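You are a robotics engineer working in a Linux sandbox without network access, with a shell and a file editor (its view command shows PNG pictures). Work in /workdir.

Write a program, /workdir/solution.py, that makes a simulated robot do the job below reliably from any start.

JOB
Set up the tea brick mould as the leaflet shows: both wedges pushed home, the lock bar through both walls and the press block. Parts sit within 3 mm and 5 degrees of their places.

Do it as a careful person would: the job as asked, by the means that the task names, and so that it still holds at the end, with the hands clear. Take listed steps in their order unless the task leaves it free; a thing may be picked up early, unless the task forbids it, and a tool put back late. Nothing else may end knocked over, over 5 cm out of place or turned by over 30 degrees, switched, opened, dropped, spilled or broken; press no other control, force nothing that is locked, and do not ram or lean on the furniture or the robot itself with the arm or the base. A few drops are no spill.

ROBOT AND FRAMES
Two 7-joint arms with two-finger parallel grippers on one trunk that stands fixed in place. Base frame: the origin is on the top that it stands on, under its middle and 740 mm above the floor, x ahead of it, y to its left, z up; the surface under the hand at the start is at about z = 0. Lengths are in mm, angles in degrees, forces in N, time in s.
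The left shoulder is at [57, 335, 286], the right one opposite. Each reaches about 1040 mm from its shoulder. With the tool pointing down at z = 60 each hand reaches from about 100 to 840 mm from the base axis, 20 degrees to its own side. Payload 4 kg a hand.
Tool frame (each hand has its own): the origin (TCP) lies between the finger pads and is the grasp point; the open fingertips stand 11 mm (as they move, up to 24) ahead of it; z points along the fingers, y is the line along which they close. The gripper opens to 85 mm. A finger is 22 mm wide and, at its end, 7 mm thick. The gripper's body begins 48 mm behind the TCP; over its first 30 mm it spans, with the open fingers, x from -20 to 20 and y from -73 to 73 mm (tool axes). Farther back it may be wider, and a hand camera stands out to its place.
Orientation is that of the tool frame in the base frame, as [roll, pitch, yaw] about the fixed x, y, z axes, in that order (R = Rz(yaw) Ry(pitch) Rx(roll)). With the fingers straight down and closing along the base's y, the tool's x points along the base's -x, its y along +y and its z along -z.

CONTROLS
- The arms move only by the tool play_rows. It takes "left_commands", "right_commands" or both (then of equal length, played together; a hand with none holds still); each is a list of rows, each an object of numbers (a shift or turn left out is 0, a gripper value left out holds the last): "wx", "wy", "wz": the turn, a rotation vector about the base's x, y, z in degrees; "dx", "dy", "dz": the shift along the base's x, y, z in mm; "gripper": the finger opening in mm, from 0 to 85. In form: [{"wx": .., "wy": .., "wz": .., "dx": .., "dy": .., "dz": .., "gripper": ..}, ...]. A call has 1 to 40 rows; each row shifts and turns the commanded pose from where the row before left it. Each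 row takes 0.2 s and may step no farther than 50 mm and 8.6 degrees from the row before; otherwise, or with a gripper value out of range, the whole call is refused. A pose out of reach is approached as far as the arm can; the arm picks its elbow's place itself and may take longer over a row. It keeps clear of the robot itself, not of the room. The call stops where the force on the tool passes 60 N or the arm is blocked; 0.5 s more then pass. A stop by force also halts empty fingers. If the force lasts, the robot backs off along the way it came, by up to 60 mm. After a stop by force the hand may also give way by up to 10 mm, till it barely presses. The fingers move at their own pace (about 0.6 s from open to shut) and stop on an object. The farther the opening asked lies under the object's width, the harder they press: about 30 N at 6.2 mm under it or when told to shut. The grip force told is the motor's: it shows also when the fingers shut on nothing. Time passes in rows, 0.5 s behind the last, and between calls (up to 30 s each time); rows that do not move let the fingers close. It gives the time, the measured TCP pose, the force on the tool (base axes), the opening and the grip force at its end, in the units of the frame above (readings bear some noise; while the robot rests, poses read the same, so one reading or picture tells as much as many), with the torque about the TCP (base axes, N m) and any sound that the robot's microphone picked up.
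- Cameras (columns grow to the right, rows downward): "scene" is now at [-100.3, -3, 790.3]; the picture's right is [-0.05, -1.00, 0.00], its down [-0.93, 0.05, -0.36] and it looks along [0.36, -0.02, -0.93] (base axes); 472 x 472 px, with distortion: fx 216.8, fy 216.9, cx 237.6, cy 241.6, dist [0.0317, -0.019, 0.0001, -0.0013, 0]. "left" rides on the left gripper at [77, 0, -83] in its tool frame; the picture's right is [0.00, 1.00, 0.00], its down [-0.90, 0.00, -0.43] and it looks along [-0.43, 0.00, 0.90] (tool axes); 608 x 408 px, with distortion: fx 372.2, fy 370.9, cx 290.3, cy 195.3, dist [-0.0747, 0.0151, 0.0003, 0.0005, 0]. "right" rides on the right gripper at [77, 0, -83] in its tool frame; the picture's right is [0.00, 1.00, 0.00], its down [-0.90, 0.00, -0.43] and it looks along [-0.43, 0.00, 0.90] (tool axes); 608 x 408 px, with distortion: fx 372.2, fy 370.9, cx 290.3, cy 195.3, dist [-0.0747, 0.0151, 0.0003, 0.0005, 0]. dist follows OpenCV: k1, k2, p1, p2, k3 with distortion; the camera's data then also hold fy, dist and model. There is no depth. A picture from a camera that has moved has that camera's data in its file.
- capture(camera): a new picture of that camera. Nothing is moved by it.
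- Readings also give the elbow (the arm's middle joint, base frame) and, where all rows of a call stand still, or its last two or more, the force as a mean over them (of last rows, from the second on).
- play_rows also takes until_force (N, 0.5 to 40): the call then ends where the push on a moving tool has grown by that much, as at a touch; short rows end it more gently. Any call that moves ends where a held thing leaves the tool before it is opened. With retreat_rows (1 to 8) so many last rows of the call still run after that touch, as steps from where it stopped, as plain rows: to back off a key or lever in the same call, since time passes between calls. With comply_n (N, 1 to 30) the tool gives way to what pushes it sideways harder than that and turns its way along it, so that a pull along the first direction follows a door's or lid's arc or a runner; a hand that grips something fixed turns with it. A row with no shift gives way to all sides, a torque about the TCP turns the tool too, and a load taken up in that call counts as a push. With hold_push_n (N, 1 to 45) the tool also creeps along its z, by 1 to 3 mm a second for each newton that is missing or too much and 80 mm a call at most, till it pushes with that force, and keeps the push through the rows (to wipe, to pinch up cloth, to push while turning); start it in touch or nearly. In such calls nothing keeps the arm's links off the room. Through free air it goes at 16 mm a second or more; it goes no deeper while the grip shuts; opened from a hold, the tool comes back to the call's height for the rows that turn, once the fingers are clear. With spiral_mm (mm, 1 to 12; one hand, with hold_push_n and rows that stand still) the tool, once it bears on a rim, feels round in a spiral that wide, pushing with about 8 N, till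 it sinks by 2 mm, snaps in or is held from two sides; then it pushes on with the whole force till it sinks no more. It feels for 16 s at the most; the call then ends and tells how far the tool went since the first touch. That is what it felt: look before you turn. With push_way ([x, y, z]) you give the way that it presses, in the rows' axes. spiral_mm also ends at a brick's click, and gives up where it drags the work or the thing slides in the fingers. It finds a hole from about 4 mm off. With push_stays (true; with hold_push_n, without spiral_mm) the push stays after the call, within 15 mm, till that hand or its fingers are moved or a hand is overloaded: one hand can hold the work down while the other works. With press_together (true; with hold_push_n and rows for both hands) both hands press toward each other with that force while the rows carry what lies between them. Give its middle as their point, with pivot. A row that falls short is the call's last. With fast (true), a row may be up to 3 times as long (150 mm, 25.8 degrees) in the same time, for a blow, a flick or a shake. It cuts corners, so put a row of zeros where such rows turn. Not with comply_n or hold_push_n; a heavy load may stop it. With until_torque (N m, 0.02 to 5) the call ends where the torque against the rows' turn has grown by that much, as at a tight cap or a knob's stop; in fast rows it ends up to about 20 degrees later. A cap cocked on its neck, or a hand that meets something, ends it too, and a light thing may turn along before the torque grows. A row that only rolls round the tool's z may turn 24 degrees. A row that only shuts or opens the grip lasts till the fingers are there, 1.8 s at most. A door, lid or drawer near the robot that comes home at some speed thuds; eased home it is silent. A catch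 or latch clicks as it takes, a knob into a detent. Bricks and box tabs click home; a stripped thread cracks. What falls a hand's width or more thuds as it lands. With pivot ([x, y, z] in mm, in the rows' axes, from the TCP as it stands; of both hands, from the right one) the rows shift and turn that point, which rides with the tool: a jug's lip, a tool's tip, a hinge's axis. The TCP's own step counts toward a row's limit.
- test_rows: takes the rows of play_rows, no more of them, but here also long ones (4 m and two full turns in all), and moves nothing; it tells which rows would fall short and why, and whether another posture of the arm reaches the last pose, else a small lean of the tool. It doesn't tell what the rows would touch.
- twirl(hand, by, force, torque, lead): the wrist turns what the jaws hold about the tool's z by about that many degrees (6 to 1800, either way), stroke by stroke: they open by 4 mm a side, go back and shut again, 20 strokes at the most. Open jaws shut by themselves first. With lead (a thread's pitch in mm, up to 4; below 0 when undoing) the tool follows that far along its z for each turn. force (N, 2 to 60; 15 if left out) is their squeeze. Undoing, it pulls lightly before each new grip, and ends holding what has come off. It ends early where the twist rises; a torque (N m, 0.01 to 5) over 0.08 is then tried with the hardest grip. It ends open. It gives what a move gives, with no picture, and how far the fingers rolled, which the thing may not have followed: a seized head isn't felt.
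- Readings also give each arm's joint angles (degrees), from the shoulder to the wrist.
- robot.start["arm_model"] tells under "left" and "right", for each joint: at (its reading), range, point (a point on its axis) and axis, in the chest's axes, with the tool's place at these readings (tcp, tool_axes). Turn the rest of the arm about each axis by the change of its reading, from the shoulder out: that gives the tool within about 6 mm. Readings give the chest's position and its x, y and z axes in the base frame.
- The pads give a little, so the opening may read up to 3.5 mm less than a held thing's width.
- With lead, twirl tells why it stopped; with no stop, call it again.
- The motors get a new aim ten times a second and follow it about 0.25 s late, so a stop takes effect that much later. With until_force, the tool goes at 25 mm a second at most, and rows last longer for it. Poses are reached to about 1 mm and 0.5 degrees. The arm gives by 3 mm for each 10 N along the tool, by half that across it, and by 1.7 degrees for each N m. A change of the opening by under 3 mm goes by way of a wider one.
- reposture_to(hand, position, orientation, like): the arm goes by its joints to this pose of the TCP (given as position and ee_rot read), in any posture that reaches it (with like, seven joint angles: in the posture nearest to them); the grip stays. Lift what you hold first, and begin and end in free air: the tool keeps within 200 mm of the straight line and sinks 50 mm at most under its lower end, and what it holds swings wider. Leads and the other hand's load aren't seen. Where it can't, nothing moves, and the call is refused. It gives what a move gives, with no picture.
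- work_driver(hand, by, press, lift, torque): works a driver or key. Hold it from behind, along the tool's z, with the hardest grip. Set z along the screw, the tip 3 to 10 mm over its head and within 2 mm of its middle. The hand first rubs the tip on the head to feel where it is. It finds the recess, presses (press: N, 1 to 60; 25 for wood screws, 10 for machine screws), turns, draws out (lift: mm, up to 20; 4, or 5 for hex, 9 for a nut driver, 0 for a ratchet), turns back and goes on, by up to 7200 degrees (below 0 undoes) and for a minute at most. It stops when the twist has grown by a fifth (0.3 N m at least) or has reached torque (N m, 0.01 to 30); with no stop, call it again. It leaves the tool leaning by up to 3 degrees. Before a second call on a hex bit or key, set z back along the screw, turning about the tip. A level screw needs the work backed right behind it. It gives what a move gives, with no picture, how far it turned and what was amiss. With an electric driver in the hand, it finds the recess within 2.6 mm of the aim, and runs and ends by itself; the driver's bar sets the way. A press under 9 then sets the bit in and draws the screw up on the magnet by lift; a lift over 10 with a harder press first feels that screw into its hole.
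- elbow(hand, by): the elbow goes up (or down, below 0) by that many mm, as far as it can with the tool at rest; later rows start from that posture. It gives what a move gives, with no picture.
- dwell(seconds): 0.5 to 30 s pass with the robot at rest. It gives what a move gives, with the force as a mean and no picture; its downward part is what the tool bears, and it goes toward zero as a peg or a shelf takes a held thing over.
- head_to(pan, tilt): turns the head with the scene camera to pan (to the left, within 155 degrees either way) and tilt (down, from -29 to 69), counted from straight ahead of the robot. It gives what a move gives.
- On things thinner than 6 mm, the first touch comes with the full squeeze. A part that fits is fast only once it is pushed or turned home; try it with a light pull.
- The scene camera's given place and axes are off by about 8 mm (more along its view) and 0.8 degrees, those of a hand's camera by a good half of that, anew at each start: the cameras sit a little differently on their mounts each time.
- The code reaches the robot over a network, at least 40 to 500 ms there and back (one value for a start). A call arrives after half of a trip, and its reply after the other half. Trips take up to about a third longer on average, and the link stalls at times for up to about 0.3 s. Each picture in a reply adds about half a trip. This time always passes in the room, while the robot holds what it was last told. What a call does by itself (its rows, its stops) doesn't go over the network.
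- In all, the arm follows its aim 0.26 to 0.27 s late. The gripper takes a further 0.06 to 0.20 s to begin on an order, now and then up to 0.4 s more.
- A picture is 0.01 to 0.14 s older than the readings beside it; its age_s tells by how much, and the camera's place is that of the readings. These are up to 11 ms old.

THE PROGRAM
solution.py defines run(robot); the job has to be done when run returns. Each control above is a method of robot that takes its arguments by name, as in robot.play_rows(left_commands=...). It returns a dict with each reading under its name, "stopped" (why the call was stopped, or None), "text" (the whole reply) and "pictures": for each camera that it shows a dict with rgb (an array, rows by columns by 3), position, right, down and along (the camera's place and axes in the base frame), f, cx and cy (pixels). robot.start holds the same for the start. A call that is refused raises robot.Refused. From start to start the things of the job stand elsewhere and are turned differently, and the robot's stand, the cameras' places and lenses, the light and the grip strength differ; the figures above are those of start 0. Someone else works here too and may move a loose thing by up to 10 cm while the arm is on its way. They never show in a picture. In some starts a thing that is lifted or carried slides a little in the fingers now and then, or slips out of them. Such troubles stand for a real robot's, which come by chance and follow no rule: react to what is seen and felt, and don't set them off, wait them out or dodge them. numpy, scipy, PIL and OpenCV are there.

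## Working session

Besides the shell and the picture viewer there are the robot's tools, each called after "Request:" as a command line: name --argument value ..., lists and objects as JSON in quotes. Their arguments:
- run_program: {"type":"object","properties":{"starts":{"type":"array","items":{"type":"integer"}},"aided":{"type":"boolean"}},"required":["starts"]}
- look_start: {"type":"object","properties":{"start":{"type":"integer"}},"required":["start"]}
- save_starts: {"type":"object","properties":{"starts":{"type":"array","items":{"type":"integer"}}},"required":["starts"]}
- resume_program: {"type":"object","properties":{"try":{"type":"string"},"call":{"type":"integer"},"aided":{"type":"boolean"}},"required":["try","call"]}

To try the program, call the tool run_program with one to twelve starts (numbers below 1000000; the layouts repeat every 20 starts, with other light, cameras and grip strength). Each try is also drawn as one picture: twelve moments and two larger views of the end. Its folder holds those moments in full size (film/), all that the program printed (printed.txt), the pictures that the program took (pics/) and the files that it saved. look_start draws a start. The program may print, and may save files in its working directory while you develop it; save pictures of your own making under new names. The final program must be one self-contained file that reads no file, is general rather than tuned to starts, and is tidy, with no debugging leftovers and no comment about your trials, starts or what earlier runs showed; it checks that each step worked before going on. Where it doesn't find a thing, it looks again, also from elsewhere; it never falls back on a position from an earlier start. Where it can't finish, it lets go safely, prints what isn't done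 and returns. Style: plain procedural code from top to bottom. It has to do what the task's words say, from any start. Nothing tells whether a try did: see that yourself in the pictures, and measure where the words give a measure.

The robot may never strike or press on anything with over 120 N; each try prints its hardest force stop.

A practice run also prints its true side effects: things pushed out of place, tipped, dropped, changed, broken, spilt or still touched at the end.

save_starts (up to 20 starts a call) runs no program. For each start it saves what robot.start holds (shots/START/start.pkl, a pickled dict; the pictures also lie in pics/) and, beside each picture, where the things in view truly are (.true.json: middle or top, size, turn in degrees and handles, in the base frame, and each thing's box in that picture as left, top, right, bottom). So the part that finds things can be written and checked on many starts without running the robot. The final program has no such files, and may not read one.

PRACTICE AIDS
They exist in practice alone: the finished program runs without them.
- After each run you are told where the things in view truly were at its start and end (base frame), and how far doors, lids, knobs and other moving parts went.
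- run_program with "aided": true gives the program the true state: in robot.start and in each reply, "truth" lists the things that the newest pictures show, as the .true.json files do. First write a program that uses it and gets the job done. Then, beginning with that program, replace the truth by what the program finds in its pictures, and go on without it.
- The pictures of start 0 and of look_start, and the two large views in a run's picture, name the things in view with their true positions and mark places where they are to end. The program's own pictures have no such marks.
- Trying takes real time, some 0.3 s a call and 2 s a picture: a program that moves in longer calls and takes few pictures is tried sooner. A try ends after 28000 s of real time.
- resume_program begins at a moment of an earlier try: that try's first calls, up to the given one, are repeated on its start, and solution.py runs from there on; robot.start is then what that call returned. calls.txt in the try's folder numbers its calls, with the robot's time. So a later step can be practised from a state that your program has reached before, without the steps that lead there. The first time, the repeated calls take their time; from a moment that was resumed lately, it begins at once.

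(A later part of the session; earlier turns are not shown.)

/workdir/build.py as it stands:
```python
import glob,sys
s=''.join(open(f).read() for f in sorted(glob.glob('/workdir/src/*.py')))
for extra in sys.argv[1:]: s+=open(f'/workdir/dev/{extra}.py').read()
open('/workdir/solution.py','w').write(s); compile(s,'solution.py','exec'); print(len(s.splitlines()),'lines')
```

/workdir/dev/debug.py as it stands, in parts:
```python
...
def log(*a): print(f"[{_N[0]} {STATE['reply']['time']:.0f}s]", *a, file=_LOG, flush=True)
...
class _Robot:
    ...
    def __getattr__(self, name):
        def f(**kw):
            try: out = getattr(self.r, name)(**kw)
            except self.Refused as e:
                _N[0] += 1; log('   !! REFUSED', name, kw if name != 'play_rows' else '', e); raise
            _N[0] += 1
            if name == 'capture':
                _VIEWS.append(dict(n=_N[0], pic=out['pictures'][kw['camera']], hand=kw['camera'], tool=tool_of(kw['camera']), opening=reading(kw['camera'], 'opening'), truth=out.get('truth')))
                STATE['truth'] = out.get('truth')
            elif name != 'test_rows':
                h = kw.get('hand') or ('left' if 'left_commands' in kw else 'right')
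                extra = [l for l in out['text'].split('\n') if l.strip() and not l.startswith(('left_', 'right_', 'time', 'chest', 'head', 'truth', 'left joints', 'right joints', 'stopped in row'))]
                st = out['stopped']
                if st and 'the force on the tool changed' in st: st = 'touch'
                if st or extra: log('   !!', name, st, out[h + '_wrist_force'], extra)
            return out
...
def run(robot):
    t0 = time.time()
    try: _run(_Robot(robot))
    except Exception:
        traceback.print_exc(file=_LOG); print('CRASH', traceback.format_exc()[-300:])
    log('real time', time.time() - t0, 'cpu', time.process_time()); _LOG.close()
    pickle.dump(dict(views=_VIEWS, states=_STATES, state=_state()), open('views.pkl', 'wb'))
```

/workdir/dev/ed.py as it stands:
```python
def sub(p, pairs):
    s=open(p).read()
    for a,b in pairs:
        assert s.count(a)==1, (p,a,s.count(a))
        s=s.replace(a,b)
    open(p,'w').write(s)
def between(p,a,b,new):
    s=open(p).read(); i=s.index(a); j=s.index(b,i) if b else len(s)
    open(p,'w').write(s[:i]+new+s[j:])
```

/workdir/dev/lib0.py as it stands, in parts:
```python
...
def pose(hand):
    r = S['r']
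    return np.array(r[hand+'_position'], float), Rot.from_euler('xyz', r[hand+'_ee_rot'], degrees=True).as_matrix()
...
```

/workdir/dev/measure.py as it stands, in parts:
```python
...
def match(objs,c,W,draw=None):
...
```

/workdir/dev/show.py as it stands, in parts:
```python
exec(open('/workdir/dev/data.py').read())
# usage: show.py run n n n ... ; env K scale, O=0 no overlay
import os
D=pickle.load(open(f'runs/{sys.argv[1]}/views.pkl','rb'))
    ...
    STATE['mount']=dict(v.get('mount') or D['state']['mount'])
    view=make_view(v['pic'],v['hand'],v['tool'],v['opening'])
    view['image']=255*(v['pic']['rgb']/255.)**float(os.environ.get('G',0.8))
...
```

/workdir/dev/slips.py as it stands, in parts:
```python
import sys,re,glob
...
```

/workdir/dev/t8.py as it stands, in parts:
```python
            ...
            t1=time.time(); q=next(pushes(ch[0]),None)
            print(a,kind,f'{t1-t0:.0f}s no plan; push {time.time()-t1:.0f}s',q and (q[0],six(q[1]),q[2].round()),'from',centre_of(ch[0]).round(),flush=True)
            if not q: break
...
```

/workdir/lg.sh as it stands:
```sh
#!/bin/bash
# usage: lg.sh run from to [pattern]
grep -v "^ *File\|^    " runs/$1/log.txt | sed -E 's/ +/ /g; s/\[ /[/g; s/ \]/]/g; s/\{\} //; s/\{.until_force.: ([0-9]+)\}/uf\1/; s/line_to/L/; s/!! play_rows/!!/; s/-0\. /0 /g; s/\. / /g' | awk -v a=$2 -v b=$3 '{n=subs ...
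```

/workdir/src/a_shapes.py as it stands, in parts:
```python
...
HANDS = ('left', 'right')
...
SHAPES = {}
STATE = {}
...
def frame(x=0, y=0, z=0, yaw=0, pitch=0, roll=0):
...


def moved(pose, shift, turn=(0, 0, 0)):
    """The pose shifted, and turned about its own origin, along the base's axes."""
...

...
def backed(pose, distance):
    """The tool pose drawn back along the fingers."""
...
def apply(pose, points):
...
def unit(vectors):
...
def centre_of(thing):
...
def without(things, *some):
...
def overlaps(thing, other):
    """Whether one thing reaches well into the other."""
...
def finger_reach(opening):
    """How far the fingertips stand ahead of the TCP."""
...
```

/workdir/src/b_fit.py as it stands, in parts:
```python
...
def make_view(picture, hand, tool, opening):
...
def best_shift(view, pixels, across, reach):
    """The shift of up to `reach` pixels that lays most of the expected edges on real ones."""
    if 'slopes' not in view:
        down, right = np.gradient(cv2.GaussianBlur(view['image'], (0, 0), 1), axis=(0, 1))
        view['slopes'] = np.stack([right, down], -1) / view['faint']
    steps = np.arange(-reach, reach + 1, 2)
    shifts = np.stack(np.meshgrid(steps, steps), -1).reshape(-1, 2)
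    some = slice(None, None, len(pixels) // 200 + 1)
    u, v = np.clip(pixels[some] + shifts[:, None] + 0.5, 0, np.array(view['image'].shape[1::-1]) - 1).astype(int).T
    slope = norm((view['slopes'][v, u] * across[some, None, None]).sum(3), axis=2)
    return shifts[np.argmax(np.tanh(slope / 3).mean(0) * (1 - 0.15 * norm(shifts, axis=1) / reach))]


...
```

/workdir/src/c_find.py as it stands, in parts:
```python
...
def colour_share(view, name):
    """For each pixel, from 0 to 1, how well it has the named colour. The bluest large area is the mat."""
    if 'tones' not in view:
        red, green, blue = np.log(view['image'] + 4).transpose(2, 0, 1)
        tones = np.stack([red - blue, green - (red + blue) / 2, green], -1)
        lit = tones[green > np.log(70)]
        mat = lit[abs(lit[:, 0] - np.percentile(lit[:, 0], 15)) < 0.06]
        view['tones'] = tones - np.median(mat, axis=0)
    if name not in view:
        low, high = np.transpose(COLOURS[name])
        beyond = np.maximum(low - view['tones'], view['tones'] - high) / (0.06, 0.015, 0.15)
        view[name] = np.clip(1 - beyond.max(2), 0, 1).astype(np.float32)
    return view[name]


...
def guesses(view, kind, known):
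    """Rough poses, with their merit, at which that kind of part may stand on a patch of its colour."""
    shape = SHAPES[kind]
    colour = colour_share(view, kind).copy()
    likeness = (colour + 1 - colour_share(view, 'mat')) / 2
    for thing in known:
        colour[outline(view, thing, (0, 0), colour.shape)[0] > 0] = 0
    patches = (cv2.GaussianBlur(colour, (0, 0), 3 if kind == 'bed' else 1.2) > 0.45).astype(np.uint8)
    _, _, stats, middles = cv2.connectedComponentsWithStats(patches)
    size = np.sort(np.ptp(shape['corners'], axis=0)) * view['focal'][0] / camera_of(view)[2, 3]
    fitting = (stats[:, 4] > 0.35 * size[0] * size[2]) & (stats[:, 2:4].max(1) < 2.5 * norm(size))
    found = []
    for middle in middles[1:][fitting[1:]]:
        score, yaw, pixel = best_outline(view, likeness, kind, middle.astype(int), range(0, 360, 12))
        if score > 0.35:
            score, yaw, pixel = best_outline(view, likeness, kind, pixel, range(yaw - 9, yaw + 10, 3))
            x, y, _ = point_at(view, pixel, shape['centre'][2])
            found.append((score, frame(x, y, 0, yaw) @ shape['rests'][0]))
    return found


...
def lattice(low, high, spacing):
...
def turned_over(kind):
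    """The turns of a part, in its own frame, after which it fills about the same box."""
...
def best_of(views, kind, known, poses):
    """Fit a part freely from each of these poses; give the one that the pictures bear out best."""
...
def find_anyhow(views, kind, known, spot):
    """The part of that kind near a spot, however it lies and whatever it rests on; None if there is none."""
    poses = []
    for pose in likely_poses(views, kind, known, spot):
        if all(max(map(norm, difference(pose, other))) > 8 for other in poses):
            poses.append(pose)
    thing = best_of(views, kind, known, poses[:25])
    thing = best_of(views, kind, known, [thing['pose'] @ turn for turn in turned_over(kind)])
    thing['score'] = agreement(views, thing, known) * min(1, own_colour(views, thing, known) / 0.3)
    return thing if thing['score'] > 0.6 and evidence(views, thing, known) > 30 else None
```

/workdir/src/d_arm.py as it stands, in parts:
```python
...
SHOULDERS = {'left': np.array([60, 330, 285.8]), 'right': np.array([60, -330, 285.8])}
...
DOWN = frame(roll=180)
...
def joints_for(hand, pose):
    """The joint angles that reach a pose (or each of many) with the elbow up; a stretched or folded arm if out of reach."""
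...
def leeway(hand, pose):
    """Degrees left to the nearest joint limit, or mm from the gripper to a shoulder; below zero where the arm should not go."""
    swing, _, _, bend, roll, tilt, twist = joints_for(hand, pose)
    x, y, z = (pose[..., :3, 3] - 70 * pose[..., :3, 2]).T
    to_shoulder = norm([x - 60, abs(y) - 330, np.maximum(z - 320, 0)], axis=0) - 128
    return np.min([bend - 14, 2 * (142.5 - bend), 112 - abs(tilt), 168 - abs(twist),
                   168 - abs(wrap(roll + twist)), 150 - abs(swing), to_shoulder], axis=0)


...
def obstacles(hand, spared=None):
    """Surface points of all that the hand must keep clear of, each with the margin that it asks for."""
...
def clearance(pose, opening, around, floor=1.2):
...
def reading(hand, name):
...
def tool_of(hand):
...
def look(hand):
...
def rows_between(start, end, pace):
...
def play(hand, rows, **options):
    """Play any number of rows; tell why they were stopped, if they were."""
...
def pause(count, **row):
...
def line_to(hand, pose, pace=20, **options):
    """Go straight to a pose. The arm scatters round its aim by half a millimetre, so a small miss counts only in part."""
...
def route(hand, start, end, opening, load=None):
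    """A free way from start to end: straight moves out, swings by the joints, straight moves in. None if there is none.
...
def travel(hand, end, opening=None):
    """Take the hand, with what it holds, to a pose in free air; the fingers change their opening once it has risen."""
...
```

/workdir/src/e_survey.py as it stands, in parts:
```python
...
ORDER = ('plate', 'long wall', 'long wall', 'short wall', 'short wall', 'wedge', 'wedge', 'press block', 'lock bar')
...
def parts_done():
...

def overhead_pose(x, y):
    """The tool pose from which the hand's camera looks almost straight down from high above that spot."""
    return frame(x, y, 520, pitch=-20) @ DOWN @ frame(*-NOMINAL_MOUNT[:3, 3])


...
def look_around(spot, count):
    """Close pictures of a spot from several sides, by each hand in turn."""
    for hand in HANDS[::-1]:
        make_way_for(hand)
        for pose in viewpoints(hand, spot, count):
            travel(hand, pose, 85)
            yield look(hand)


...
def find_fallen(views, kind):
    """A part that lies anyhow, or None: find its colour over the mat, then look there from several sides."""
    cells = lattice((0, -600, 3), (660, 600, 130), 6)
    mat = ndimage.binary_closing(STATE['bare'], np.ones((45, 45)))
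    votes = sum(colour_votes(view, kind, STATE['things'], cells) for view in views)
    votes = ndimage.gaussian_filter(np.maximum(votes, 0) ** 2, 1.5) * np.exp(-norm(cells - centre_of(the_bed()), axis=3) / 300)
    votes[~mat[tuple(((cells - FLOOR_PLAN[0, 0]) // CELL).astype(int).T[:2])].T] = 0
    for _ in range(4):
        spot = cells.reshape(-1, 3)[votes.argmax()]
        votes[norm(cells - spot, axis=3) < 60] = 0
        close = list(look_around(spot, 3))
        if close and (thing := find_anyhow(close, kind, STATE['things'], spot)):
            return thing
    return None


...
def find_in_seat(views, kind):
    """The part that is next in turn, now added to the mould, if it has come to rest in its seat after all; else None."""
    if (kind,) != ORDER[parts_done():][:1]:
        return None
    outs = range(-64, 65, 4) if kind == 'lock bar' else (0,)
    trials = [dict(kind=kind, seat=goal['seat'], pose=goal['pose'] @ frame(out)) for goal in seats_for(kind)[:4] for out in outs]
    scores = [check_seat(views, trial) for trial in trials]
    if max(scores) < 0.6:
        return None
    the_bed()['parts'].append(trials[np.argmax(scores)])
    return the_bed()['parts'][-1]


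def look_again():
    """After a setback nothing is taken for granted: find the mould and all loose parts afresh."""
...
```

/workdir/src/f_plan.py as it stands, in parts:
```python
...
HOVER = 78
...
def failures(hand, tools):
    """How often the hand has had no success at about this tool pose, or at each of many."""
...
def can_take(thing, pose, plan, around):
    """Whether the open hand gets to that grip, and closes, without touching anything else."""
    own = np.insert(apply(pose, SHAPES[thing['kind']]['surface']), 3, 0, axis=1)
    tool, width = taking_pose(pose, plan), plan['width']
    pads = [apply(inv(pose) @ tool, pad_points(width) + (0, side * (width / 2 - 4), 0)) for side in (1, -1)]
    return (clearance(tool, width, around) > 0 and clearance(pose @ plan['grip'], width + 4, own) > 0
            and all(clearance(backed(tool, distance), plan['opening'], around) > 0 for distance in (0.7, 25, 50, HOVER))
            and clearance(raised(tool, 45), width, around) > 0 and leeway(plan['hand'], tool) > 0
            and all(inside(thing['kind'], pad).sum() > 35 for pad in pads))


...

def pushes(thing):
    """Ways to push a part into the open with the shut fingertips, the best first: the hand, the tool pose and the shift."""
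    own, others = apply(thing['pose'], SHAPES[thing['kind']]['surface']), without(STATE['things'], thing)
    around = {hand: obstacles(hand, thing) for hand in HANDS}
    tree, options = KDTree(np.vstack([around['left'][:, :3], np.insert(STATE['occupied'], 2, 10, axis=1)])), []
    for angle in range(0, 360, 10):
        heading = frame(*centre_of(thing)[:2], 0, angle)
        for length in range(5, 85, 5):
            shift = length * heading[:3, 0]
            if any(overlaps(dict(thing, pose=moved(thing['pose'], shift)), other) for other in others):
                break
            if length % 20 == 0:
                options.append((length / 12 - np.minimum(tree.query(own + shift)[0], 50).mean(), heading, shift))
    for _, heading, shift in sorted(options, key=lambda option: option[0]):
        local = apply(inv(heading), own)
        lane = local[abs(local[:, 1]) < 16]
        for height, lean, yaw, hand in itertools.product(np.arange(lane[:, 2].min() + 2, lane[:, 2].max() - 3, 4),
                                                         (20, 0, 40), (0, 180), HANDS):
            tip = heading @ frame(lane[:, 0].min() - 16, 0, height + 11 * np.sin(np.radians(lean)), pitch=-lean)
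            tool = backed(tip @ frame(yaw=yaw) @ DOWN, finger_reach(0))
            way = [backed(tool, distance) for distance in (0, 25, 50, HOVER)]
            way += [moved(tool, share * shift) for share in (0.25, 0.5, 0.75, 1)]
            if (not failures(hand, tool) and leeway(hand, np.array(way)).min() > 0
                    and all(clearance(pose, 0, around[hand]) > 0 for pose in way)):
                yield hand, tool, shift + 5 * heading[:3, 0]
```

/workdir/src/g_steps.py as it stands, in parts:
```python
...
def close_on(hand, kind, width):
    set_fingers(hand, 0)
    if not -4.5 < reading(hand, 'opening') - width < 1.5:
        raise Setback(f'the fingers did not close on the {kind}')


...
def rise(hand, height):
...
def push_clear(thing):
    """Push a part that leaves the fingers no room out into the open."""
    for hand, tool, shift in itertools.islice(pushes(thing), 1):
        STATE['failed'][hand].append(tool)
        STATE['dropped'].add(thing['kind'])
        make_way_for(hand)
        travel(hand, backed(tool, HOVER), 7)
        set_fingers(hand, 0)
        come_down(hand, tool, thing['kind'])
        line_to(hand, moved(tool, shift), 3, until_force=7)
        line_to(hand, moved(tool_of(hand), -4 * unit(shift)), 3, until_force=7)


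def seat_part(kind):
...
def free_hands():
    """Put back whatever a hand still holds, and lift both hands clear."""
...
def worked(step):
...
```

```bash
cd /workdir && dmesg 2>/dev/null | tail -3; cat /sys/fs/cgroup/memory.events /sys/fs/cgroup/memory.max 2>/dev/null; W=200 ./lg.sh 024_start75 373 383 ; W=200 ./lg.sh 024_start75 438 448;  W=200 ./lg.sh 024_start75 502 516; echo; W=230 ./lg.sh 024_start66 0 2000 "====|DROP|find_anyhow|SETBACK|push_clear|set_fingers 0.0" | grep -v "carry SETBACK\|pick SETBACK" | sed 's/truth.*//'
```

```text
[373 1279s] L (5,) uf12 err [0.8 -0.5 1.4 0 0 0.] F [0.1, -0.5, -0.6] op 78.9
[373 1279s] carry False
[373 1279s] next_carry ==== long wall left grip [-29.9 0 35.9 90 0 90.] roll 0 op 85 cost -0.8 stage [404.7 319.7 64.7 0 90 0.]
[374 1284s] set_fingers 85.0 -> 85.2 grip 0.0 F [-0.1, 0.8, 0.2]
[375 1286s] L () err [-0.4 -0.4 1.1 0 0 0.1] F [-0.4, -0.1, -0.7] op 85.2
[376 1295s] travel left [439.6 320.6 172.6 180 0 -120.] dq 3
[378 1297s] L (5,) uf6 err [-0.2 0 -0.2 -0.1 0.2 -0.1] F [-0.2, 0.2, 0.5] op 85.2
[379 1300s] L (5,) uf6 err [0.6 0.1 0.6 -0.2 -0.2 -0.1] F [0.5, 0.7, 0.2] op 85.2
[380 1302s] L (5,) uf6 err [-0.1 0.4 -0.1 -0.2 -0.2 -0.1] F [-0.3, 0.0, -0.4] op 85.2
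[381 1303s] set_fingers 0.0 -> 74.7 grip 20.4 F [-0.4, -0.7, 3.0]
[381 1303s] pick SETBACK the fingers did not close on the long wall
[382 1305s] set_fingers 81.7 -> 82.6 grip 0.0 F [0.6, 0.7, 0.2]
[383 1308s] L (5,) uf12 err [0.6 -0.7 0.5 0 0 0.] F [0.3, -0.3, 0.1] op 82.6
[438 1508s] find_anyhow long wall spot [426 324 27] [474.5 305 64.9 -85.6 89.9 68.9] 0.81 truth [([442.0, 320.0, 65.0], -11.0, 90), ([243.0, -18.0, 46.0], 84.0, 0)] middle [442.1 320.5 64.9]
[438 1508s] look_again 
[438 1508s] next_carry ==== long wall left grip [-29.9 0 35.9 -90 0 -89.9] roll 0 op 85 cost -0.8 stage [470.4 322.9 64.7 150 90 0.]
[440 1532s] travel left [442.1 320.4 172.8 -180 0 64.5] dq 2
[442 1534s] L (5,) uf6 err [0.3 0.3 -0.1 0 -0.3 -0.1] F [-0.7, 0.0, 0.0] op 82.6
[443 1538s] L (5,) uf6 err [-0.9 -0.2 1.3 0 -0.3 -0.1] F [1.6, -0.1, 0.4] op 82.6
[444 1539s] L (5,) uf6 err [0.3 0.7 0.2 0 0.2 -0.1] F [0.2, 0.5, 0.1] op 82.6
[445 1541s] set_fingers 0.0 -> 74.9 grip 20.8 F [-1.1, -0.2, 2.5]
[445 1541s] pick SETBACK the fingers did not close on the long wall
[446 1542s] set_fingers 81.9 -> 82.3 grip 0.1 F [0.7, 0.0, 0.2]
[447 1546s] L (5,) uf12 err [0.3 -0.4 0.2 0 -0.1 0.] F [0.7, -0.3, -1.0] op 82.8
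[448 1548s] L () err [0.4 -0.8 1.2 0 0 0.] F [-0.2, 0.7, 0.5] op 82.8
[502 1753s] find_anyhow long wall spot [426 324 33] [474.5 304.8 64.9 -108.7 89.9 45.8] 0.81 truth [([442.0, 320.0, 65.0], -11.0, 90), ([243.0, -18.0, 46.0], 84.0, 0)] middle [442.1 320.3 64.9]
[502 1753s] look_again 
[502 1753s] next_carry ==== long wall left grip [-50.9 0 35.9 90 0 90.1] roll 0 op 85 cost -0.8 stage [470.4 322.9 64.7 150 90 0.]
[503 1765s] travel left [442 320.3 193.7 -180 0 -115.5] dq 2
[505 1768s] L (5,) uf6 err [-0.4 -0.4 0.2 0.1 0 0.1] F [-0.6, 0.1, 0.4] op 82.3
[506 1771s] L (5,) uf6 err [0.2 -0.3 -0.5 0.1 -0.1 0.1] F [0.3, -0.3, -0.8] op 82.3
[507 1772s] L (5,) uf6 err [-0.7 -0.1 -0.1 0.1 -0.1 0.1] F [0.8, 0.0, 0.2] op 82.3
[508 1774s] set_fingers 0.0 -> 72.1 grip 21.8 F [0.5, 0.4, -0.9]
[509 1777s] L (5,) uf12 err [-0.9 1.3 -0.2 0 0 0.] F [-0.2, -0.6, -1.1] op 72.1
[509 1777s] pick True
[510 1780s] L () err [-0.4 -0.2 -0.2 0 0 0.] F [-0.7, 0.2, -0.7] op 72.1
[511 1783s] travel left [439.5 304.7 195.7 180 0 -60.] dq 3
[512 1783s] check_load 0.83 in_hand [-0.5 -35.8 51 -149.2 -90 59.4]
[513 1788s] L (5,) uf4 err [-0.7 -0.6 0.8 0 0.5 0.3] F [0.4, 0.2, -0.6] op 72.1
[514 1788s] !! touch [-1.1, -0.5, -1.0] []
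[514 1790s] L (1,) uf3 err [-0.6 0.7 6.1 -0.1 0.3 0.2] F [-1.1, -0.5, -1.0] op 72.1
[515 1791s] set_fingers 78.8 -> 79.2 grip 0.1 F [0.2, 0.1, -0.3]
[516 1795s] L (5,) uf12 err [0.9 0.1 -0.4 0 0 0.] F [0.1, 1.5, 0.6] op 79.2
[516 1795s] carry False
[516 1795s] next_carry ==== long wall right grip [12.7 0 63.5 180 50 180.] roll 0 op 31 cost 5.3 stage [440 304.7 -0.2 0 0 0.]

[31 109s] next_carry ==== plate right grip [0 0 24.8 180 0 180.] roll 0 op 68 cost 0.5 seat 0
[41 164s] set_fingers 0.0 -> 53.2 grip 20.6 F [0.5, -0.8, 0.2]
[44 182s] ######## DROP plate [7.5 29.4 96.3 0 0.3 -0.5]
[101 403s] find_anyhow plate spot [276 -78 33] [255.8 -75.6 24.4 -23.1 2.9 -168.4] 0.82 
[101 403s] next_carry ==== plate left grip [-1.1 0 27.8 180 3.1 180.] roll 0 op 68 cost 3.6 seat 0
[108 435s] set_fingers 0.0 -> 0.0 grip 17.3 F [-0.1, 1.3, 4.8]
[163 660s] find_anyhow plate spot [282 -84 33] [258.1 -83.4 18.3 -0.8 -0.2 -170.4] 0.82 
[163 660s] next_carry ==== plate left grip [0.1 0 27.8 180 -0.2 180.] roll 5 op 68 cost 1.2 seat 0
[170 695s] set_fingers 0.0 -> 0.0 grip 16.2 F [0.6, -4.3, 9.9]
[225 917s] find_anyhow plate spot [282 -78 33] [257.3 -77.5 18.3 -0.7 -0.1 -170.5] 0.81 
[225 917s] next_carry ==== plate left grip [0 0 24.8 180 0.1 0.] roll -10 op 68 cost 0.3 seat 0
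[232 942s] set_fingers 0.0 -> 26.7 grip 21.2 F [1.8, -14.1, 9.4]
[287 1165s] find_anyhow plate spot [282 -78 33] [256.9 -76.4 18.2 -0.6 -0.2 -170.4] 0.81 
[287 1165s] next_carry ==== plate right grip [0.1 0 24.8 180 -0.2 180.] roll 10 op 68 cost 0.3 seat 0
[297 1207s] set_fingers 0.0 -> 37.4 grip 19.3 F [2.8, -15.5, 13.2]
[353 1438s] find_anyhow plate spot [282 -78 33] [256.4 -74.8 18.1 -0.4 0.3 9.7] 0.80 
[353 1438s] next_carry ==== NO PLAN plate[256.4 -74.8 18.1 -0.4 0.3 9.7]
[356 1488s] set_fingers 0.0 -> 0.0 grip 17.1 F [0.1, 0.0, -0.7]
[361 1504s] push_clear done
[416 1737s] find_anyhow plate spot [306 -72 33] [331.9 -61.6 18 0.9 0.2 10.4] 0.78 
[416 1737s] next_carry ==== plate left grip [-0.1 0 24.8 180 0.2 180.] roll 0 op 68 cost 0.4 seat 0
[423 1761s] set_fingers 0.0 -> 53.0 grip 20.7 F [-0.4, -0.7, 0.4]
[437 1790s] next_carry ==== long wall left grip [0 0 68.7 180 0 180.] roll 0 op 31 cost -1.0 seat 0
[444 1816s] set_fingers 0.0 -> 14.8 grip 21.2 F [0.0, 0.0, 0.1]
[447 1827s] ######## DROP long wall [40.2 -66.2 116.1 0.1 0.3 171.7]
[502 2041s] find_anyhow long wall spot [336 -144 39] [340.3 -147.3 20.7 0 -18.9 -179.8] 0.85 
[523 2137s] find_anyhow long wall spot [402 174 33] [408.4 163.3 0.1 0.1 0.1 -64.3] 0.80 
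[523 2137s] next_carry ==== long wall left grip [0 0 68.7 180 0.1 180.] roll 0 op 31 cost -1.0 seat 0
[530 2165s] set_fingers 0.0 -> 14.7 grip 21.1 F [-1.4, 0.2, 0.6]
[543 2208s] next_carry ==== long wall left grip [2.3 0 68.5 180 -8.9 180.] roll 0 op 31 cost 0.4 seat 0
[551 2237s] set_fingers 0.0 -> 14.9 grip 20.9 F [1.4, 0.4, -0.1]
[554 2247s] ######## DROP long wall [44.2 -22.9 114.6 -0.1 0.1 174.8]
[608 2506s] find_anyhow long wall spot [378 -48 3] [419.9 -4.8 17.3 89.9 0 3.6] 0.83 
[627 2614s] find_anyhow lock bar spot [414 -120 3] None 
[647 2706s] find_anyhow lock bar spot [96 -318 3] None 
[668 2794s] find_anyhow lock bar spot [96 318 3] None 
[689 2929s] find_anyhow lock bar spot [54 -366 3] None 
[689 2929s] next_carry ==== long wall left grip [-3.8 4.5 35.9 90 0 40.] roll 0 op 85 cost 5.0 stage [374.7 334.7 64.7 0 90 0.]
[693 2957s] travel SETBACK the left arm cannot go there: it found no way there; nothing moved
[745 3224s] find_anyhow long wall spot [378 -36 3] [419.9 -4.9 17.1 89.6 -0.1 3.6] 0.78 
[764 3332s] find_anyhow lock bar spot [414 -102 3] None 
[786 3424s] find_anyhow lock bar spot [90 -312 3] None 
[807 3515s] find_anyhow lock bar spot [96 318 3] None 
[822 3588s] travel SETBACK no free way for the left hand
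[822 3588s] look_again SETBACK no free way for the left hand
[873 3841s] find_anyhow long wall spot [378 -48 3] [419.9 -4.7 16.9 89.8 0 3.7] 0.84 
[892 3936s] find_anyhow lock bar spot [414 -120 3] None 
[913 4028s] find_anyhow lock bar spot [90 -312 3] None 
[929 4108s] travel SETBACK no free way for the left hand
[929 4108s] look_again SETBACK no free way for the left hand
[980 4373s] find_anyhow long wall spot [378 -48 3] [420 -4.7 17 89.9 0 3.6] 0.83 
[999 4472s] find_anyhow lock bar spot [414 -120 3] None 
[1020 4562s] find_anyhow lock bar spot [90 -312 3] None 
[1041 4655s] find_anyhow lock bar spot [96 318 3] None 
[1056 4733s] travel SETBACK no free way for the left hand
[1056 4733s] look_again SETBACK no free way for the left hand
[1107 5005s] find_anyhow long wall spot [378 -48 3] [420 -4.6 17.2 89.9 -0.2 3.6] 0.82 
[1126 5106s] find_anyhow lock bar spot [414 -108 3] None 
[1148 5201s] find_anyhow lock bar spot [90 -312 3] None 
[1169 5301s] find_anyhow lock bar spot [486 -12 27] None 
[1185 5377s] travel SETBACK no free way for the left hand
[1185 5377s] look_again SETBACK no free way for the left hand
[1236 5655s] find_anyhow long wall spot [378 -48 3] [420 -4.8 17.1 89.7 -0.2 3.6] 0.81 
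[1255 5763s] find_anyhow lock bar spot [408 -126 3] None 
[1276 5858s] find_anyhow lock bar spot [90 -312 3] None 
[1296 5954s] find_anyhow lock bar spot [420 -66 3] None 
[1318 6078s] find_anyhow lock bar spot [54 -366 3] None 
[1318 6078s] next_carry ==== long wall right grip [-3.8 4.5 35.9 90 0 39.8] roll 0 op 85 cost 5.2 stage [427.9 304.6 64.7 -120 90 0.]
```

```bash
cd /workdir && python dev/slips.py 020 021 023 024 | cut -c1-170; W=200 ./lg.sh 024_start66 163 172 | grep -v look_again; W=200 ./lg.sh 024_start66 228 233;  W=300 ./lg.sh 024_start66 689 694;  W=200 ./lg.sh 024_start68 1209 1216
```

```text
start26 long wall +7s +3 travel from [ 414.8 -238.8 -0.2 0 0 -120.7] -> [' [ 422.2 -207.5 -0.2 0 0 -125 ] 0.83', ' [408.3 163.3 -0.2 0 0 -64.4] 0.83']
start26 short wall +9s +4 travel from [ 324.2 -358.2 -0.2 0 0 1.2] -> [' [ 433.6 -215 -0.2 0 0 60.5] 0.90']
start26 wedge +8s +3 travel from [324.8 228.7 -0.2 0 0 -89.1] -> [' [328.6 220.1 2.8 -82.5 0 -83.4] 0.85', ' [ 95.3 -236.5 -0.2 0 0 -172 ] 0.79']
start28 long wall +5s +2 line_to from [361.9 132.3 -0.2 0 0 -61.1] -> [' [ 366.7 -154.1 -0.2 0 0 -103.4] 0.79', ' [366.3 129.2 -0.2 0 0 -61.9] 0.72']
start28 wedge +8s +3 travel from [382.1 217.8 -0.2 0 0 -0.5] -> [' [389.8 169.9 2.8 -82.5 0 -25.8] 0.83']
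start38 wedge +3s +1 line_to from [327 329.6 -0.2 0 0 -25.3] -> [' [326.5 330.1 -0.2 0 0 -25.8] 0.86']
start51 short wall +21s +6 travel from [ 442.1 304.9 -0.2 0 0 -179.8] -> [' [381.7 348 5.7 90 0 155.9] 0.88']
start51 short wall +11s +4 travel from [382.6 348.5 5.7 90 0 155.9] -> []
start63 plate +10s +3 travel from [132.2 650.7 -0.2 0 0 40.6] -> []
start68 plate +11s +3 travel from [196.6 184.3 -0.2 0 0 42 ] -> []
start68 short wall +12s +3 travel from [289.3 261.8 -0.2 0 0 16 ] -> [' [ 347.7 -101.9 35.6 179.7 -0.2 -148.1] 0.86', ' [ 396.6 -259.5 -0.4 0.6 -0.1 -7.4] 0.80']
start68 short wall +14s +5 line_to from [289.3 261.8 -0.2 0 0 16 ] -> [' [396.1 302.8 -0.2 0 0 29.2] 0.82']
start75 plate +3s +1 line_to from [166.2 233.3 -0.2 0 0 121.7] -> []
start75 plate +3s +1 line_to from [166.2 233.3 -0.2 0 0 121.7] -> []
start75 long wall +10s +4 travel from [341.5 151.9 -0.2 0 0 -98.8] -> []
[163 660s] find_anyhow plate spot [282 -84 33] [258.1 -83.4 18.3 -0.8 -0.2 -170.4] 0.82 truth [([258.0, -83.0, 24.0], 9.0, 0)] middle [258.2 -83.5 23.7]
[163 660s] next_carry ==== plate left grip [0.1 0 27.8 180 -0.2 180.] roll 5 op 68 cost 1.2 seat 0
[164 671s] set_fingers 68.4 -> 68.8 grip 0.1 F [0.4, 1.1, 0.5]
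[165 684s] travel left [259.8 -93.4 123.6 -174.2 0 9.6] dq 0
[167 687s] L (5,) uf6 err [-0.3 -0.7 -0.4 0 0.1 -0.1] F [-0.3, -0.2, -0.2] op 68.8
[168 691s] L (5,) uf6 err [-0.4 -0.3 -0.6 0 0.1 -0.1] F [-1.0, 0.6, 0.5] op 68.8
[169 692s] L (5,) uf6 err [-0.3 0.3 -0.5 0 0.1 -0.1] F [0.4, 1.2, -1.4] op 68.8
[170 695s] set_fingers 0.0 -> 0.0 grip 16.2 F [0.6, -4.3, 9.9]
[170 695s] pick SETBACK the fingers did not close on the plate
[171 697s] set_fingers 7.0 -> 7.6 grip 0.0 F [0.2, 0.2, 2.2]
[172 702s] L (5,) uf12 err [-1.4 6.1 -6.9 1 0.4 0.] F [0.4, -0.3, -0.5] op 8.0
[229 934s] L (5,) uf6 err [0.2 -0.2 -0.8 0.1 0.2 0.2] F [-0.3, -0.1, 0.3] op 68.9
[230 938s] L (5,) uf6 err [-1.1 0.7 -0.5 0 -0.3 0.2] F [-0.2, -0.1, 0.2] op 68.9
[231 940s] L (5,) uf6 err [-0.6 0.5 -0.2 0 -0.3 0.2] F [0.3, -0.2, 0.4] op 68.9
[232 942s] set_fingers 0.0 -> 26.7 grip 21.2 F [1.8, -14.1, 9.4]
[232 942s] pick SETBACK the fingers did not close on the plate
[233 944s] set_fingers 33.7 -> 34.1 grip 0.1 F [0.0, 0.9, -0.4]
[689 2929s] find_anyhow lock bar spot [54 -366 3] None truth [([418.0, -81.0, 5.0], 171.0, 0)]
[689 2929s] look_again 
[689 2929s] next_carry ==== long wall left grip [-3.8 4.5 35.9 90 0 40.] roll 0 op 85 cost 5.0 stage [374.7 334.7 64.7 0 90 0.]
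[690 2957s] L () err [-0.4 0.1 0.3 0.2 -0.1 -0.1] F [0.0, 0.3, 0.4] op 85.4
[691 2957s] !! REFUSED reposture_to {'hand': 'left', 'position': [-3.0245861794192024, -154.6379577900028, 182.83963194267687], 'orientation': [-147.4439308832318, 2.050756800743456, -97.28041246983334], 'like': [115.8787643114045, 38.516140728410534, 0.0, 84.56170230878445, 31.54703231736707, 73.02
[692 2957s] !! REFUSED reposture_to {'hand': 'left', 'position': [-17.266104487342858, -179.8067094235662, 216.6332122335627], 'orientation': [-166.04690193571147, 18.560990801588314, -151.1485913199422], 'like': [111.87676406090742, 35.08494967148425, 0.0, 79.11020287507819, 23.604939729288418, 72.
[693 2957s] !! REFUSED reposture_to {'hand': 'left', 'position': [-23.955913470461994, -193.81328835380293, 237.94368165859152], 'orientation': [-175.11638941715236, 18.099079797231923, 179.08031589571974], 'like': [109.87576393565888, 33.3693541430211, 0.0, 76.38445315822503, 19.633893435249092, 72
[693 2957s] travel SETBACK the left arm cannot go there: it found no way there; nothing moved
[693 2957s] pick SETBACK the left arm cannot go there: it found no way there; nothing moved
[1209 4123s] set_fingers 7.0 -> 8.0 grip 0.0 F [0.6, -0.1, -0.1]
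[1210 4140s] travel left [268.3 33.8 104.2 180 0 100.] dq 1
[1211 4142s] set_fingers 0.0 -> 0.0 grip 34.5 F [-0.4, -0.5, 0.7]
[1212 4144s] L (5,) uf6 err [0.4 -0.3 0.6 -0.1 -0.1 0.1] F [-0.1, 0.0, -0.5] op 0.0
[1213 4147s] L (5,) uf6 err [-0.2 -0.3 1.1 -0.1 -0.1 0.1] F [0.6, 0.0, -0.1] op 0.0
[1214 4149s] L (5,) uf6 err [0.4 0.1 0.9 0 0.3 0.1] F [-0.5, 0.1, 0.6] op 0.0
[1215 4153s] L (3,) uf7 err [0.7 0.1 0 0 0.3 0.1] F [-0.4, -0.9, 0.0] op 0.0
[1216 4155s] L (3,) uf7 err [0.3 -0.2 -0.2 0 0 0.] F [-0.1, -1.2, -0.2] op 0.0
[1216 4155s] push_clear done
```

```bash
cd /workdir && W=230 ./lg.sh 024_start70 0 2000 "====|DROP|find_anyhow|SETBACK|push_clear" | sed 's/truth.*//' | tail -n +5 | head -12; python - <<'E'
exec(open('dev/data.py').read())
import re
J=[]
for f in glob.glob('runs/02[01]_*/log.txt'):
    for l in open(f):
        m=re.match(r'\[\d+ \d+s\] travel (left|right) \[(.*?)\]',l)
        if m:
            x,y,z,r,p,w=map(float,m[2].split()); J.append((round(joints_for(m[1],frame(x,y,z,w,p,r))[0]),x,y,z,f[9:16]))
J.sort(); print(J[:2],J[-6:])
E
K=1.3 O=0 python dev/show.py 024_start70 205 208
```

```text
[124 450s] next_carry ==== plate right grip [10.1 0 -14.6 0 -25 0.] roll 0 op 68 cost 8.4 stage [440 464.3 41.1 -90 -90 0.]
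[143 503s] next_carry ==== plate left grip [20.5 0 24.2 180 -50 180.] roll 0 op 68 cost 7.5 stage [440 -280 -0.2 0 0 90.]
[166 570s] next_carry ==== plate right grip [0 0 24.8 180 0 180.] roll 0 op 68 cost 0.3 seat 0
[191 630s] next_carry ==== long wall right grip [0 0 68.7 180 0 0.] roll 0 op 31 cost -1.0 seat 0
[211 681s] next_carry ==== long wall left grip [0 0 68.7 180 0 180.] roll 0 op 31 cost -0.4 seat 0
[234 736s] next_carry ==== short wall right grip [0 0 39.7 180 0 180.] roll 0 op 28 cost -1.0 seat 0
[260 811s] next_carry ==== short wall left grip [3.3 0 43.5 180 10 0.] roll 0 op 28 cost 2.4 seat 0
[274 852s] ######## DROP short wall [32.1 4.6 108.9 0.2 -0.4 -98.4]
[329 1041s] find_anyhow short wall spot [222 120 39] [244.5 113.5 36.5 97.9 0.4 -96.6] 0.69 
[329 1041s] next_carry ==== NO PLAN short wall[244.5 113.5 36.5 97.9 0.4 -96.6]
[329 1041s] push_clear done
[381 1256s] find_anyhow short wall spot [222 126 39] [244.5 113.3 36.4 -98 -0.2 83.3] 0.72 
[(-79, 236.1, -680.0, 415.7, 'start23'), (-79, 236.1, -680.0, 415.7, 'start28')] [(86, 106.3, -193.7, 116.1, 'start37'), (88, 101.6, -171.0, 139.1, 'start34'), (91, 49.8, 192.4, 102.6, 'start30'), (91, 55.5, -174.1, 140.5, 'start22'), (93, 66.6, 120.1, 116.1, 'start38'), (96, 13.9, 127.3, 102.6, 'start27')]
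```

View /tmp/a.png

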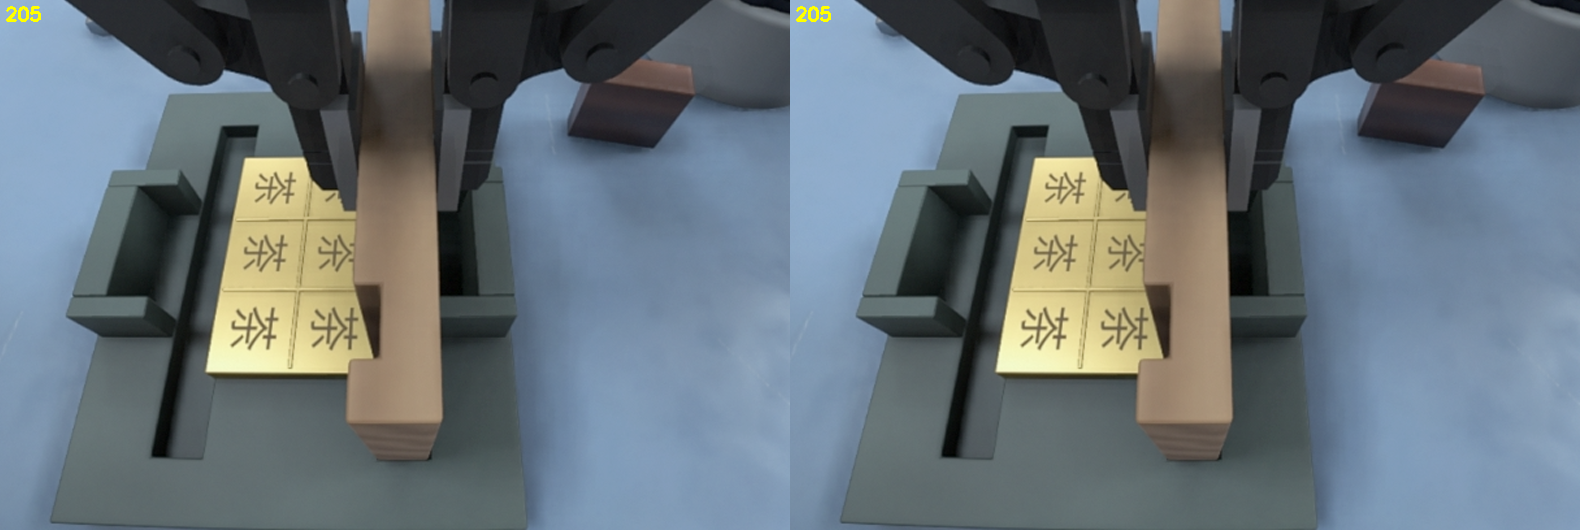

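```bash
cd /workdir && K=1 O=0 python dev/show.py 024_start70 322 329
```

```text
(no output)
```

View /tmp/a.png

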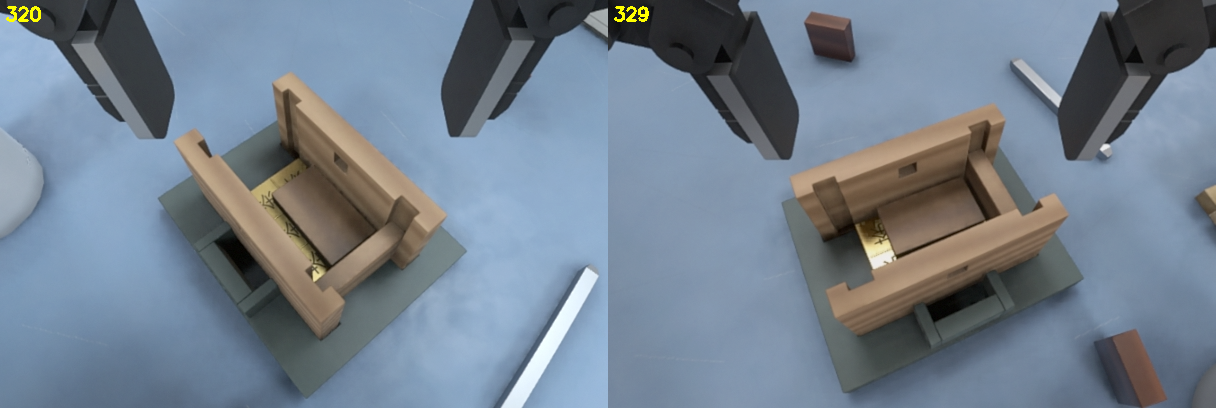

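```bash
cd /workdir && python - <<'E'
exec(open('dev/ed.py').read())
sub('src/b_fit.py',[('''    if 'slopes' not in view:
        down, right = np.gradient(cv2.GaussianBlur(view['image'], (0, 0), 1), axis=(0, 1))
        view['slopes'] = np.stack([right, down], -1) / view['faint']
''','''    down, right = np.gradient(cv2.GaussianBlur(view['image'], (0, 0), 1) / view['faint'], axis=(0, 1))
'''),("""    slope = norm((view['slopes'][v, u] * across[some, None, None]).sum(3), axis=2)
""","""    slope = norm(right[v, u] * across[some, None, :1] + down[v, u] * across[some, None, 1:], axis=2)
""")])
sub('src/c_find.py',[("view['tones'] = tones - np.median(mat, axis=0)","view['tones'] = (tones - np.median(mat, axis=0)).astype(np.float16)"),
("""        view[name] = np.clip(1 - beyond.max(2), 0, 1).astype(np.float32)
    return view[name]
""","""        view[name] = np.clip(1 - beyond.max(2), 0, 1).astype(np.float16)
    return view[name].astype(np.float32)
"""),("colour = colour_share(view, kind).copy()","colour = colour_share(view, kind)"),
("""    thing = best_of(views, kind, known, [thing['pose'] @ turn for turn in turned_over(kind)])
""","""    poses = [thing['pose'] @ turn for turn in turned_over(kind)]
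    if kind in ('short wall', 'lock bar'):  # alike on all sides, so whichever side is up is the top
        poses = [max(poses, key=lambda pose: pose[2, 2])]
    thing = best_of(views, kind, known, poses)
""")])
sub('src/d_arm.py',[("150 - abs(swing), to_shoulder]","102 - swing, 150 + swing, to_shoulder]")])
sub('src/e_survey.py',[("""            travel(hand, pose, 85)
            yield look(hand)
""","""            if route(hand, tool_of(hand), pose, 85):
                travel(hand, pose, 85)
                yield look(hand)
"""),
("cells = lattice((0, -600, 3), (660, 600, 130), 6)","cells = lattice((-60, -840, 3), (700, 840, 130), 6)"),
("""    for _ in range(4):
        spot = cells""","""    for post in (*SHOULDERS.values(), np.zeros(3)):
        votes[norm((cells - post)[..., :2], axis=3) < 65] = 0
    for _ in range(5 if kind == next_kind() else 2):
        spot = cells"""),
("""def overhead_pose(""",'''def next_kind():
    return (*ORDER, None)[parts_done()]


def overhead_pose('''),
("if (kind,) != ORDER[parts_done():][:1]:","if kind != next_kind():")])
sub('src/f_plan.py',[("pad).sum() > 35 for","pad).sum() > 55 for")])
between('src/f_plan.py','def pushes(thing):',None,'''def ways_out(thing):
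    """Headings and shifts along which a part can slide; those that leave it most in the open come first."""
    own, others = apply(thing['pose'], SHAPES[thing['kind']]['surface']), without(STATE['things'], thing)
    tree = KDTree(np.vstack([obstacles('left', thing)[:, :3], np.insert(STATE['occupied'], 2, 10, axis=1)]))
    options = []
    for angle in range(0, 360, 5):
        heading = frame(*centre_of(thing)[:2], 0, angle)
        for length in range(5, 105, 5):
            shift = length * heading[:3, 0]
            if any(overlaps(dict(thing, pose=moved(thing['pose'], shift)), other) for other in others):
                break
            if length % 20 == 0:
                options.append((length / 12 - np.minimum(tree.query(own + shift)[0], 50).mean(), heading, shift))
    return [option[1:] for option in sorted(options, key=lambda option: option[0])]


def pushes(thing):
    """Ways to move a part into the open with the shut fingertips, from behind it or else from on top of it.

    Each is the hand, the tool pose, the shift, and whether it is a drag from on top.
    """
    own = apply(thing['pose'], SHAPES[thing['kind']]['surface'])
    around = {hand: obstacles(hand, thing) for hand in HANDS}
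    for heading, shift in ways_out(thing):
        local = apply(inv(heading), own)
        lane, top = local[abs(local[:, 1]) < 16], local[norm(local[:, :2], axis=1) < 18, 2].max()
        tips = [(frame(lane[:, 0].min() - 16, 0, height + 11 * np.sin(np.radians(lean)), pitch=-lean) @ frame(yaw=yaw), False)
                for height in np.arange(lane[:, 2].min() + 2, lane[:, 2].max() - 3, 4) for lean in (20, 0, 40) for yaw in (0, 180)]
        tips += [(frame(0, aside, top + 2, yaw), True) for aside in (0, 5, -5) for yaw in (90, 270, 0, 180)]
        for (tip, drag), hand in itertools.product(tips, HANDS):
            tool = backed(heading @ tip @ DOWN, finger_reach(0))
            way = [backed(tool, distance) for distance in (0, 25, 50, HOVER)]
            way += [moved(tool, share * shift) for share in (0.25, 0.5, 0.75, 1)]
            if (not failures(hand, tool) and leeway(hand, np.array(way)).min() > 0
                    and all(clearance(pose, 0, around[hand]) > 0 for pose in way)):
                yield hand, tool, shift + 5 * heading[:3, 0], drag


''')
sub('src/g_steps.py',[("if not -4.5 < reading(hand, 'opening') - width < 1.5:","if not -4.5 < reading(hand, 'opening') - width < 1.3 + width / 30:"),
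("for hand, tool, shift in itertools","for hand, tool, shift, drag in itertools"),
("""        line_to(hand, moved(tool, shift), 3, until_force=7)
        line_to(hand, moved(tool_of(hand), -4 * unit(shift)), 3, until_force=7)
""","""        if drag:
            play(hand, pause(8) + rows_between(tool, moved(tool, shift), 3), hold_push_n=5, until_force=14)
        else:
            line_to(hand, moved(tool, shift), 3, until_force=7)
            line_to(hand, moved(tool_of(hand), -4 * unit(shift)), 3, until_force=7)
        rise(hand, 70)
""")])
sub('dev/debug.py',[("pic=out['pictures'][kw['camera']],","pic=dict(out['pictures'][kw['camera']], rgb=cv2.imencode('.jpg', out['pictures'][kw['camera']]['rgb'], [cv2.IMWRITE_JPEG_QUALITY, 97, cv2.IMWRITE_JPEG_SAMPLING_FACTOR, cv2.IMWRITE_JPEG_SAMPLING_FACTOR_444])[1]),"),
("'cpu', time.process_time());","'cpu', time.process_time(), 'MB', __import__('resource').getrusage(0).ru_maxrss // 1024);")])
sub('dev/show.py',[("    view=make_view(","    if v['pic']['rgb'].ndim<3: v['pic']['rgb']=cv2.imdecode(v['pic']['rgb'],1)\n    view=make_view(")])
sub('dev/t8.py',[("q[2].round())","q[2].round(),q[3])")])
E
cat dev/mkresume.py; export OMP_NUM_THREADS=1 OPENBLAS_NUM_THREADS=1; timeout 500 python dev/t8.py 024_start70:329 024_start66:163
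```

```text
# usage: mkresume.py RUN CALL BODYFILE  -> solution.py that restores STATE as at that call and runs body()
import sys,pickle,base64,zlib,subprocess
D=pickle.load(open(f'/workdir/runs/{sys.argv[1]}/views.pkl','rb')); st=D['states'][int(sys.argv[2])]
blob=base64.b64encode(zlib.compress(pickle.dumps(st))).decode()
open('/workdir/dev/_resume.py','w').write(f'''

import base64, zlib
def _run(robot):
    build_shapes()
    STATE.update(fresh_state(robot))
    STATE.update(pickle.loads(zlib.decompress(base64.b64decode("{blob}"))))
    _N[0] = {sys.argv[2]}
    body()
'''+open(sys.argv[3]).read())
subprocess.run(['python','/workdir/build.py','debug','_resume'])
024_start70:329 short wall 48s no plan; push 0s ('right', array([227., 116.,  69., 180.,   0., 180.]), array([  0., 105.,   0.]), True) from [227. 116.  34.]
024_start70:329 short wall 15s right grip [  -0.   20.   18.  -90.    0. -180.] 0 51.8 1.0 [ 394. -256.    6.   90.    0.   60.]
024_start70:329 short wall 14s left grip [ 19.  22.  18. -90.   0. 140.] 0 51.8 7.1 [ 379.  296.   31. -150.  -90.    0.]
024_start70:329 short wall 1s left grip [ 32.   0.  27. 180. -50. 180.] 0 27.9 4.1 [ 410. -265.   -0.    0.    0.   60.]
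024_start70:329 short wall 0s right grip [  0.   0.  40. 180.   0. 180.] 0 27.9 -1.0 seat
024_start66:163 plate 62s no plan; push 1s ('left', array([ 194., -101.,   47.,  180.,  -20.,   15.]), array([101.,  27.,   0.]), False) from [258. -83.  24.]
024_start66:163 plate 1s left grip [  0.   0.  25. 180.  -0. 180.] 0 68.4 0.4 seat
```

```bash
cd /workdir && cat > dev/one_part.py <<'E'
def body():
    before = parts_done()
    ok = worked(lambda: seat_part(next_kind()))
    def again():
        free_hands(); look_again()
        if parts_done() == before: seat_part(next_kind())
    for _ in range(4):
        ok = ok or worked(again)
    worked(park_hands)
E
python dev/mkresume.py 024_start70 329 dev/one_part.py
```

```text
1772 lines
```

Request:
resume_program --try "024_start70" --call 329 --aided true

```text
start 70: the program ran to its end; ended at 2056 s after 268 calls; force stops 0; side effects: none; picture: runs/025_start70/film.png
truly, at the start (base frame, mm): iron mould bed middle [219.0, 123.0, 19.0], turned 85.0 degrees; brass pattern plate middle [50.0, 192.0, 6.0], turned 46.0 degrees; long mould wall middle [350.0, 334.0, 36.0], turned -87.0 degrees; short mould wall middle [303.0, 309.0, 18.0], turned 15.0 degrees; dark wedge middle [440.0, 100.0, 19.0], turned -137.0 degrees; long mould wall middle [337.0, -149.0, 36.0], turned -93.0 degrees; short mould wall middle [173.0, -225.0, 18.0], turned 90.0 degrees; dark wedge middle [85.0, 61.0, 19.0], turned -16.0 degrees; press block middle [116.0, -124.0, 31.0], turned -98.0 degrees; steel lock bar middle [276.0, -44.0, 5.0], turned 92.0 degrees; brick mould leaflet middle [592.0, 165.0, 133.0], turned -89.0 degrees
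truly, at the end (base frame, mm): iron mould bed middle [219.0, 123.0, 19.0], turned 85.0 degrees; brass pattern plate middle [219.0, 124.0, 21.0], turned 84.0 degrees; long mould wall middle [253.0, 120.0, 46.0], turned -96.0 degrees; short mould wall middle [214.0, 75.0, 36.0], turned -96.0 degrees; dark wedge middle [440.0, 100.0, 19.0], turned -137.0 degrees; long mould wall middle [184.0, 127.0, 46.0], turned 85.0 degrees; short mould wall middle [224.0, 171.0, 36.0], turned -96.0 degrees; dark wedge middle [85.0, 61.0, 19.0], turned -16.0 degrees; press block middle [116.0, -124.0, 31.0], turned -98.0 degrees; steel lock bar middle [276.0, -44.0, 5.0], turned 92.0 degrees; leaf basket middle [360.0, -730.0, 27.0], turned -90.0 degrees; glass flask middle [295.0, -600.0, 60.0], turned -90.0 degrees; tea flask leaflet middle [539.0, -600.0, 133.0], turned -90.0 degrees
Setback: the short wall lay where no grip brings it to its seat
Setback: the short wall lay where no grip brings it to its seat
Setback: the short wall lay where no grip brings it to its seat
```

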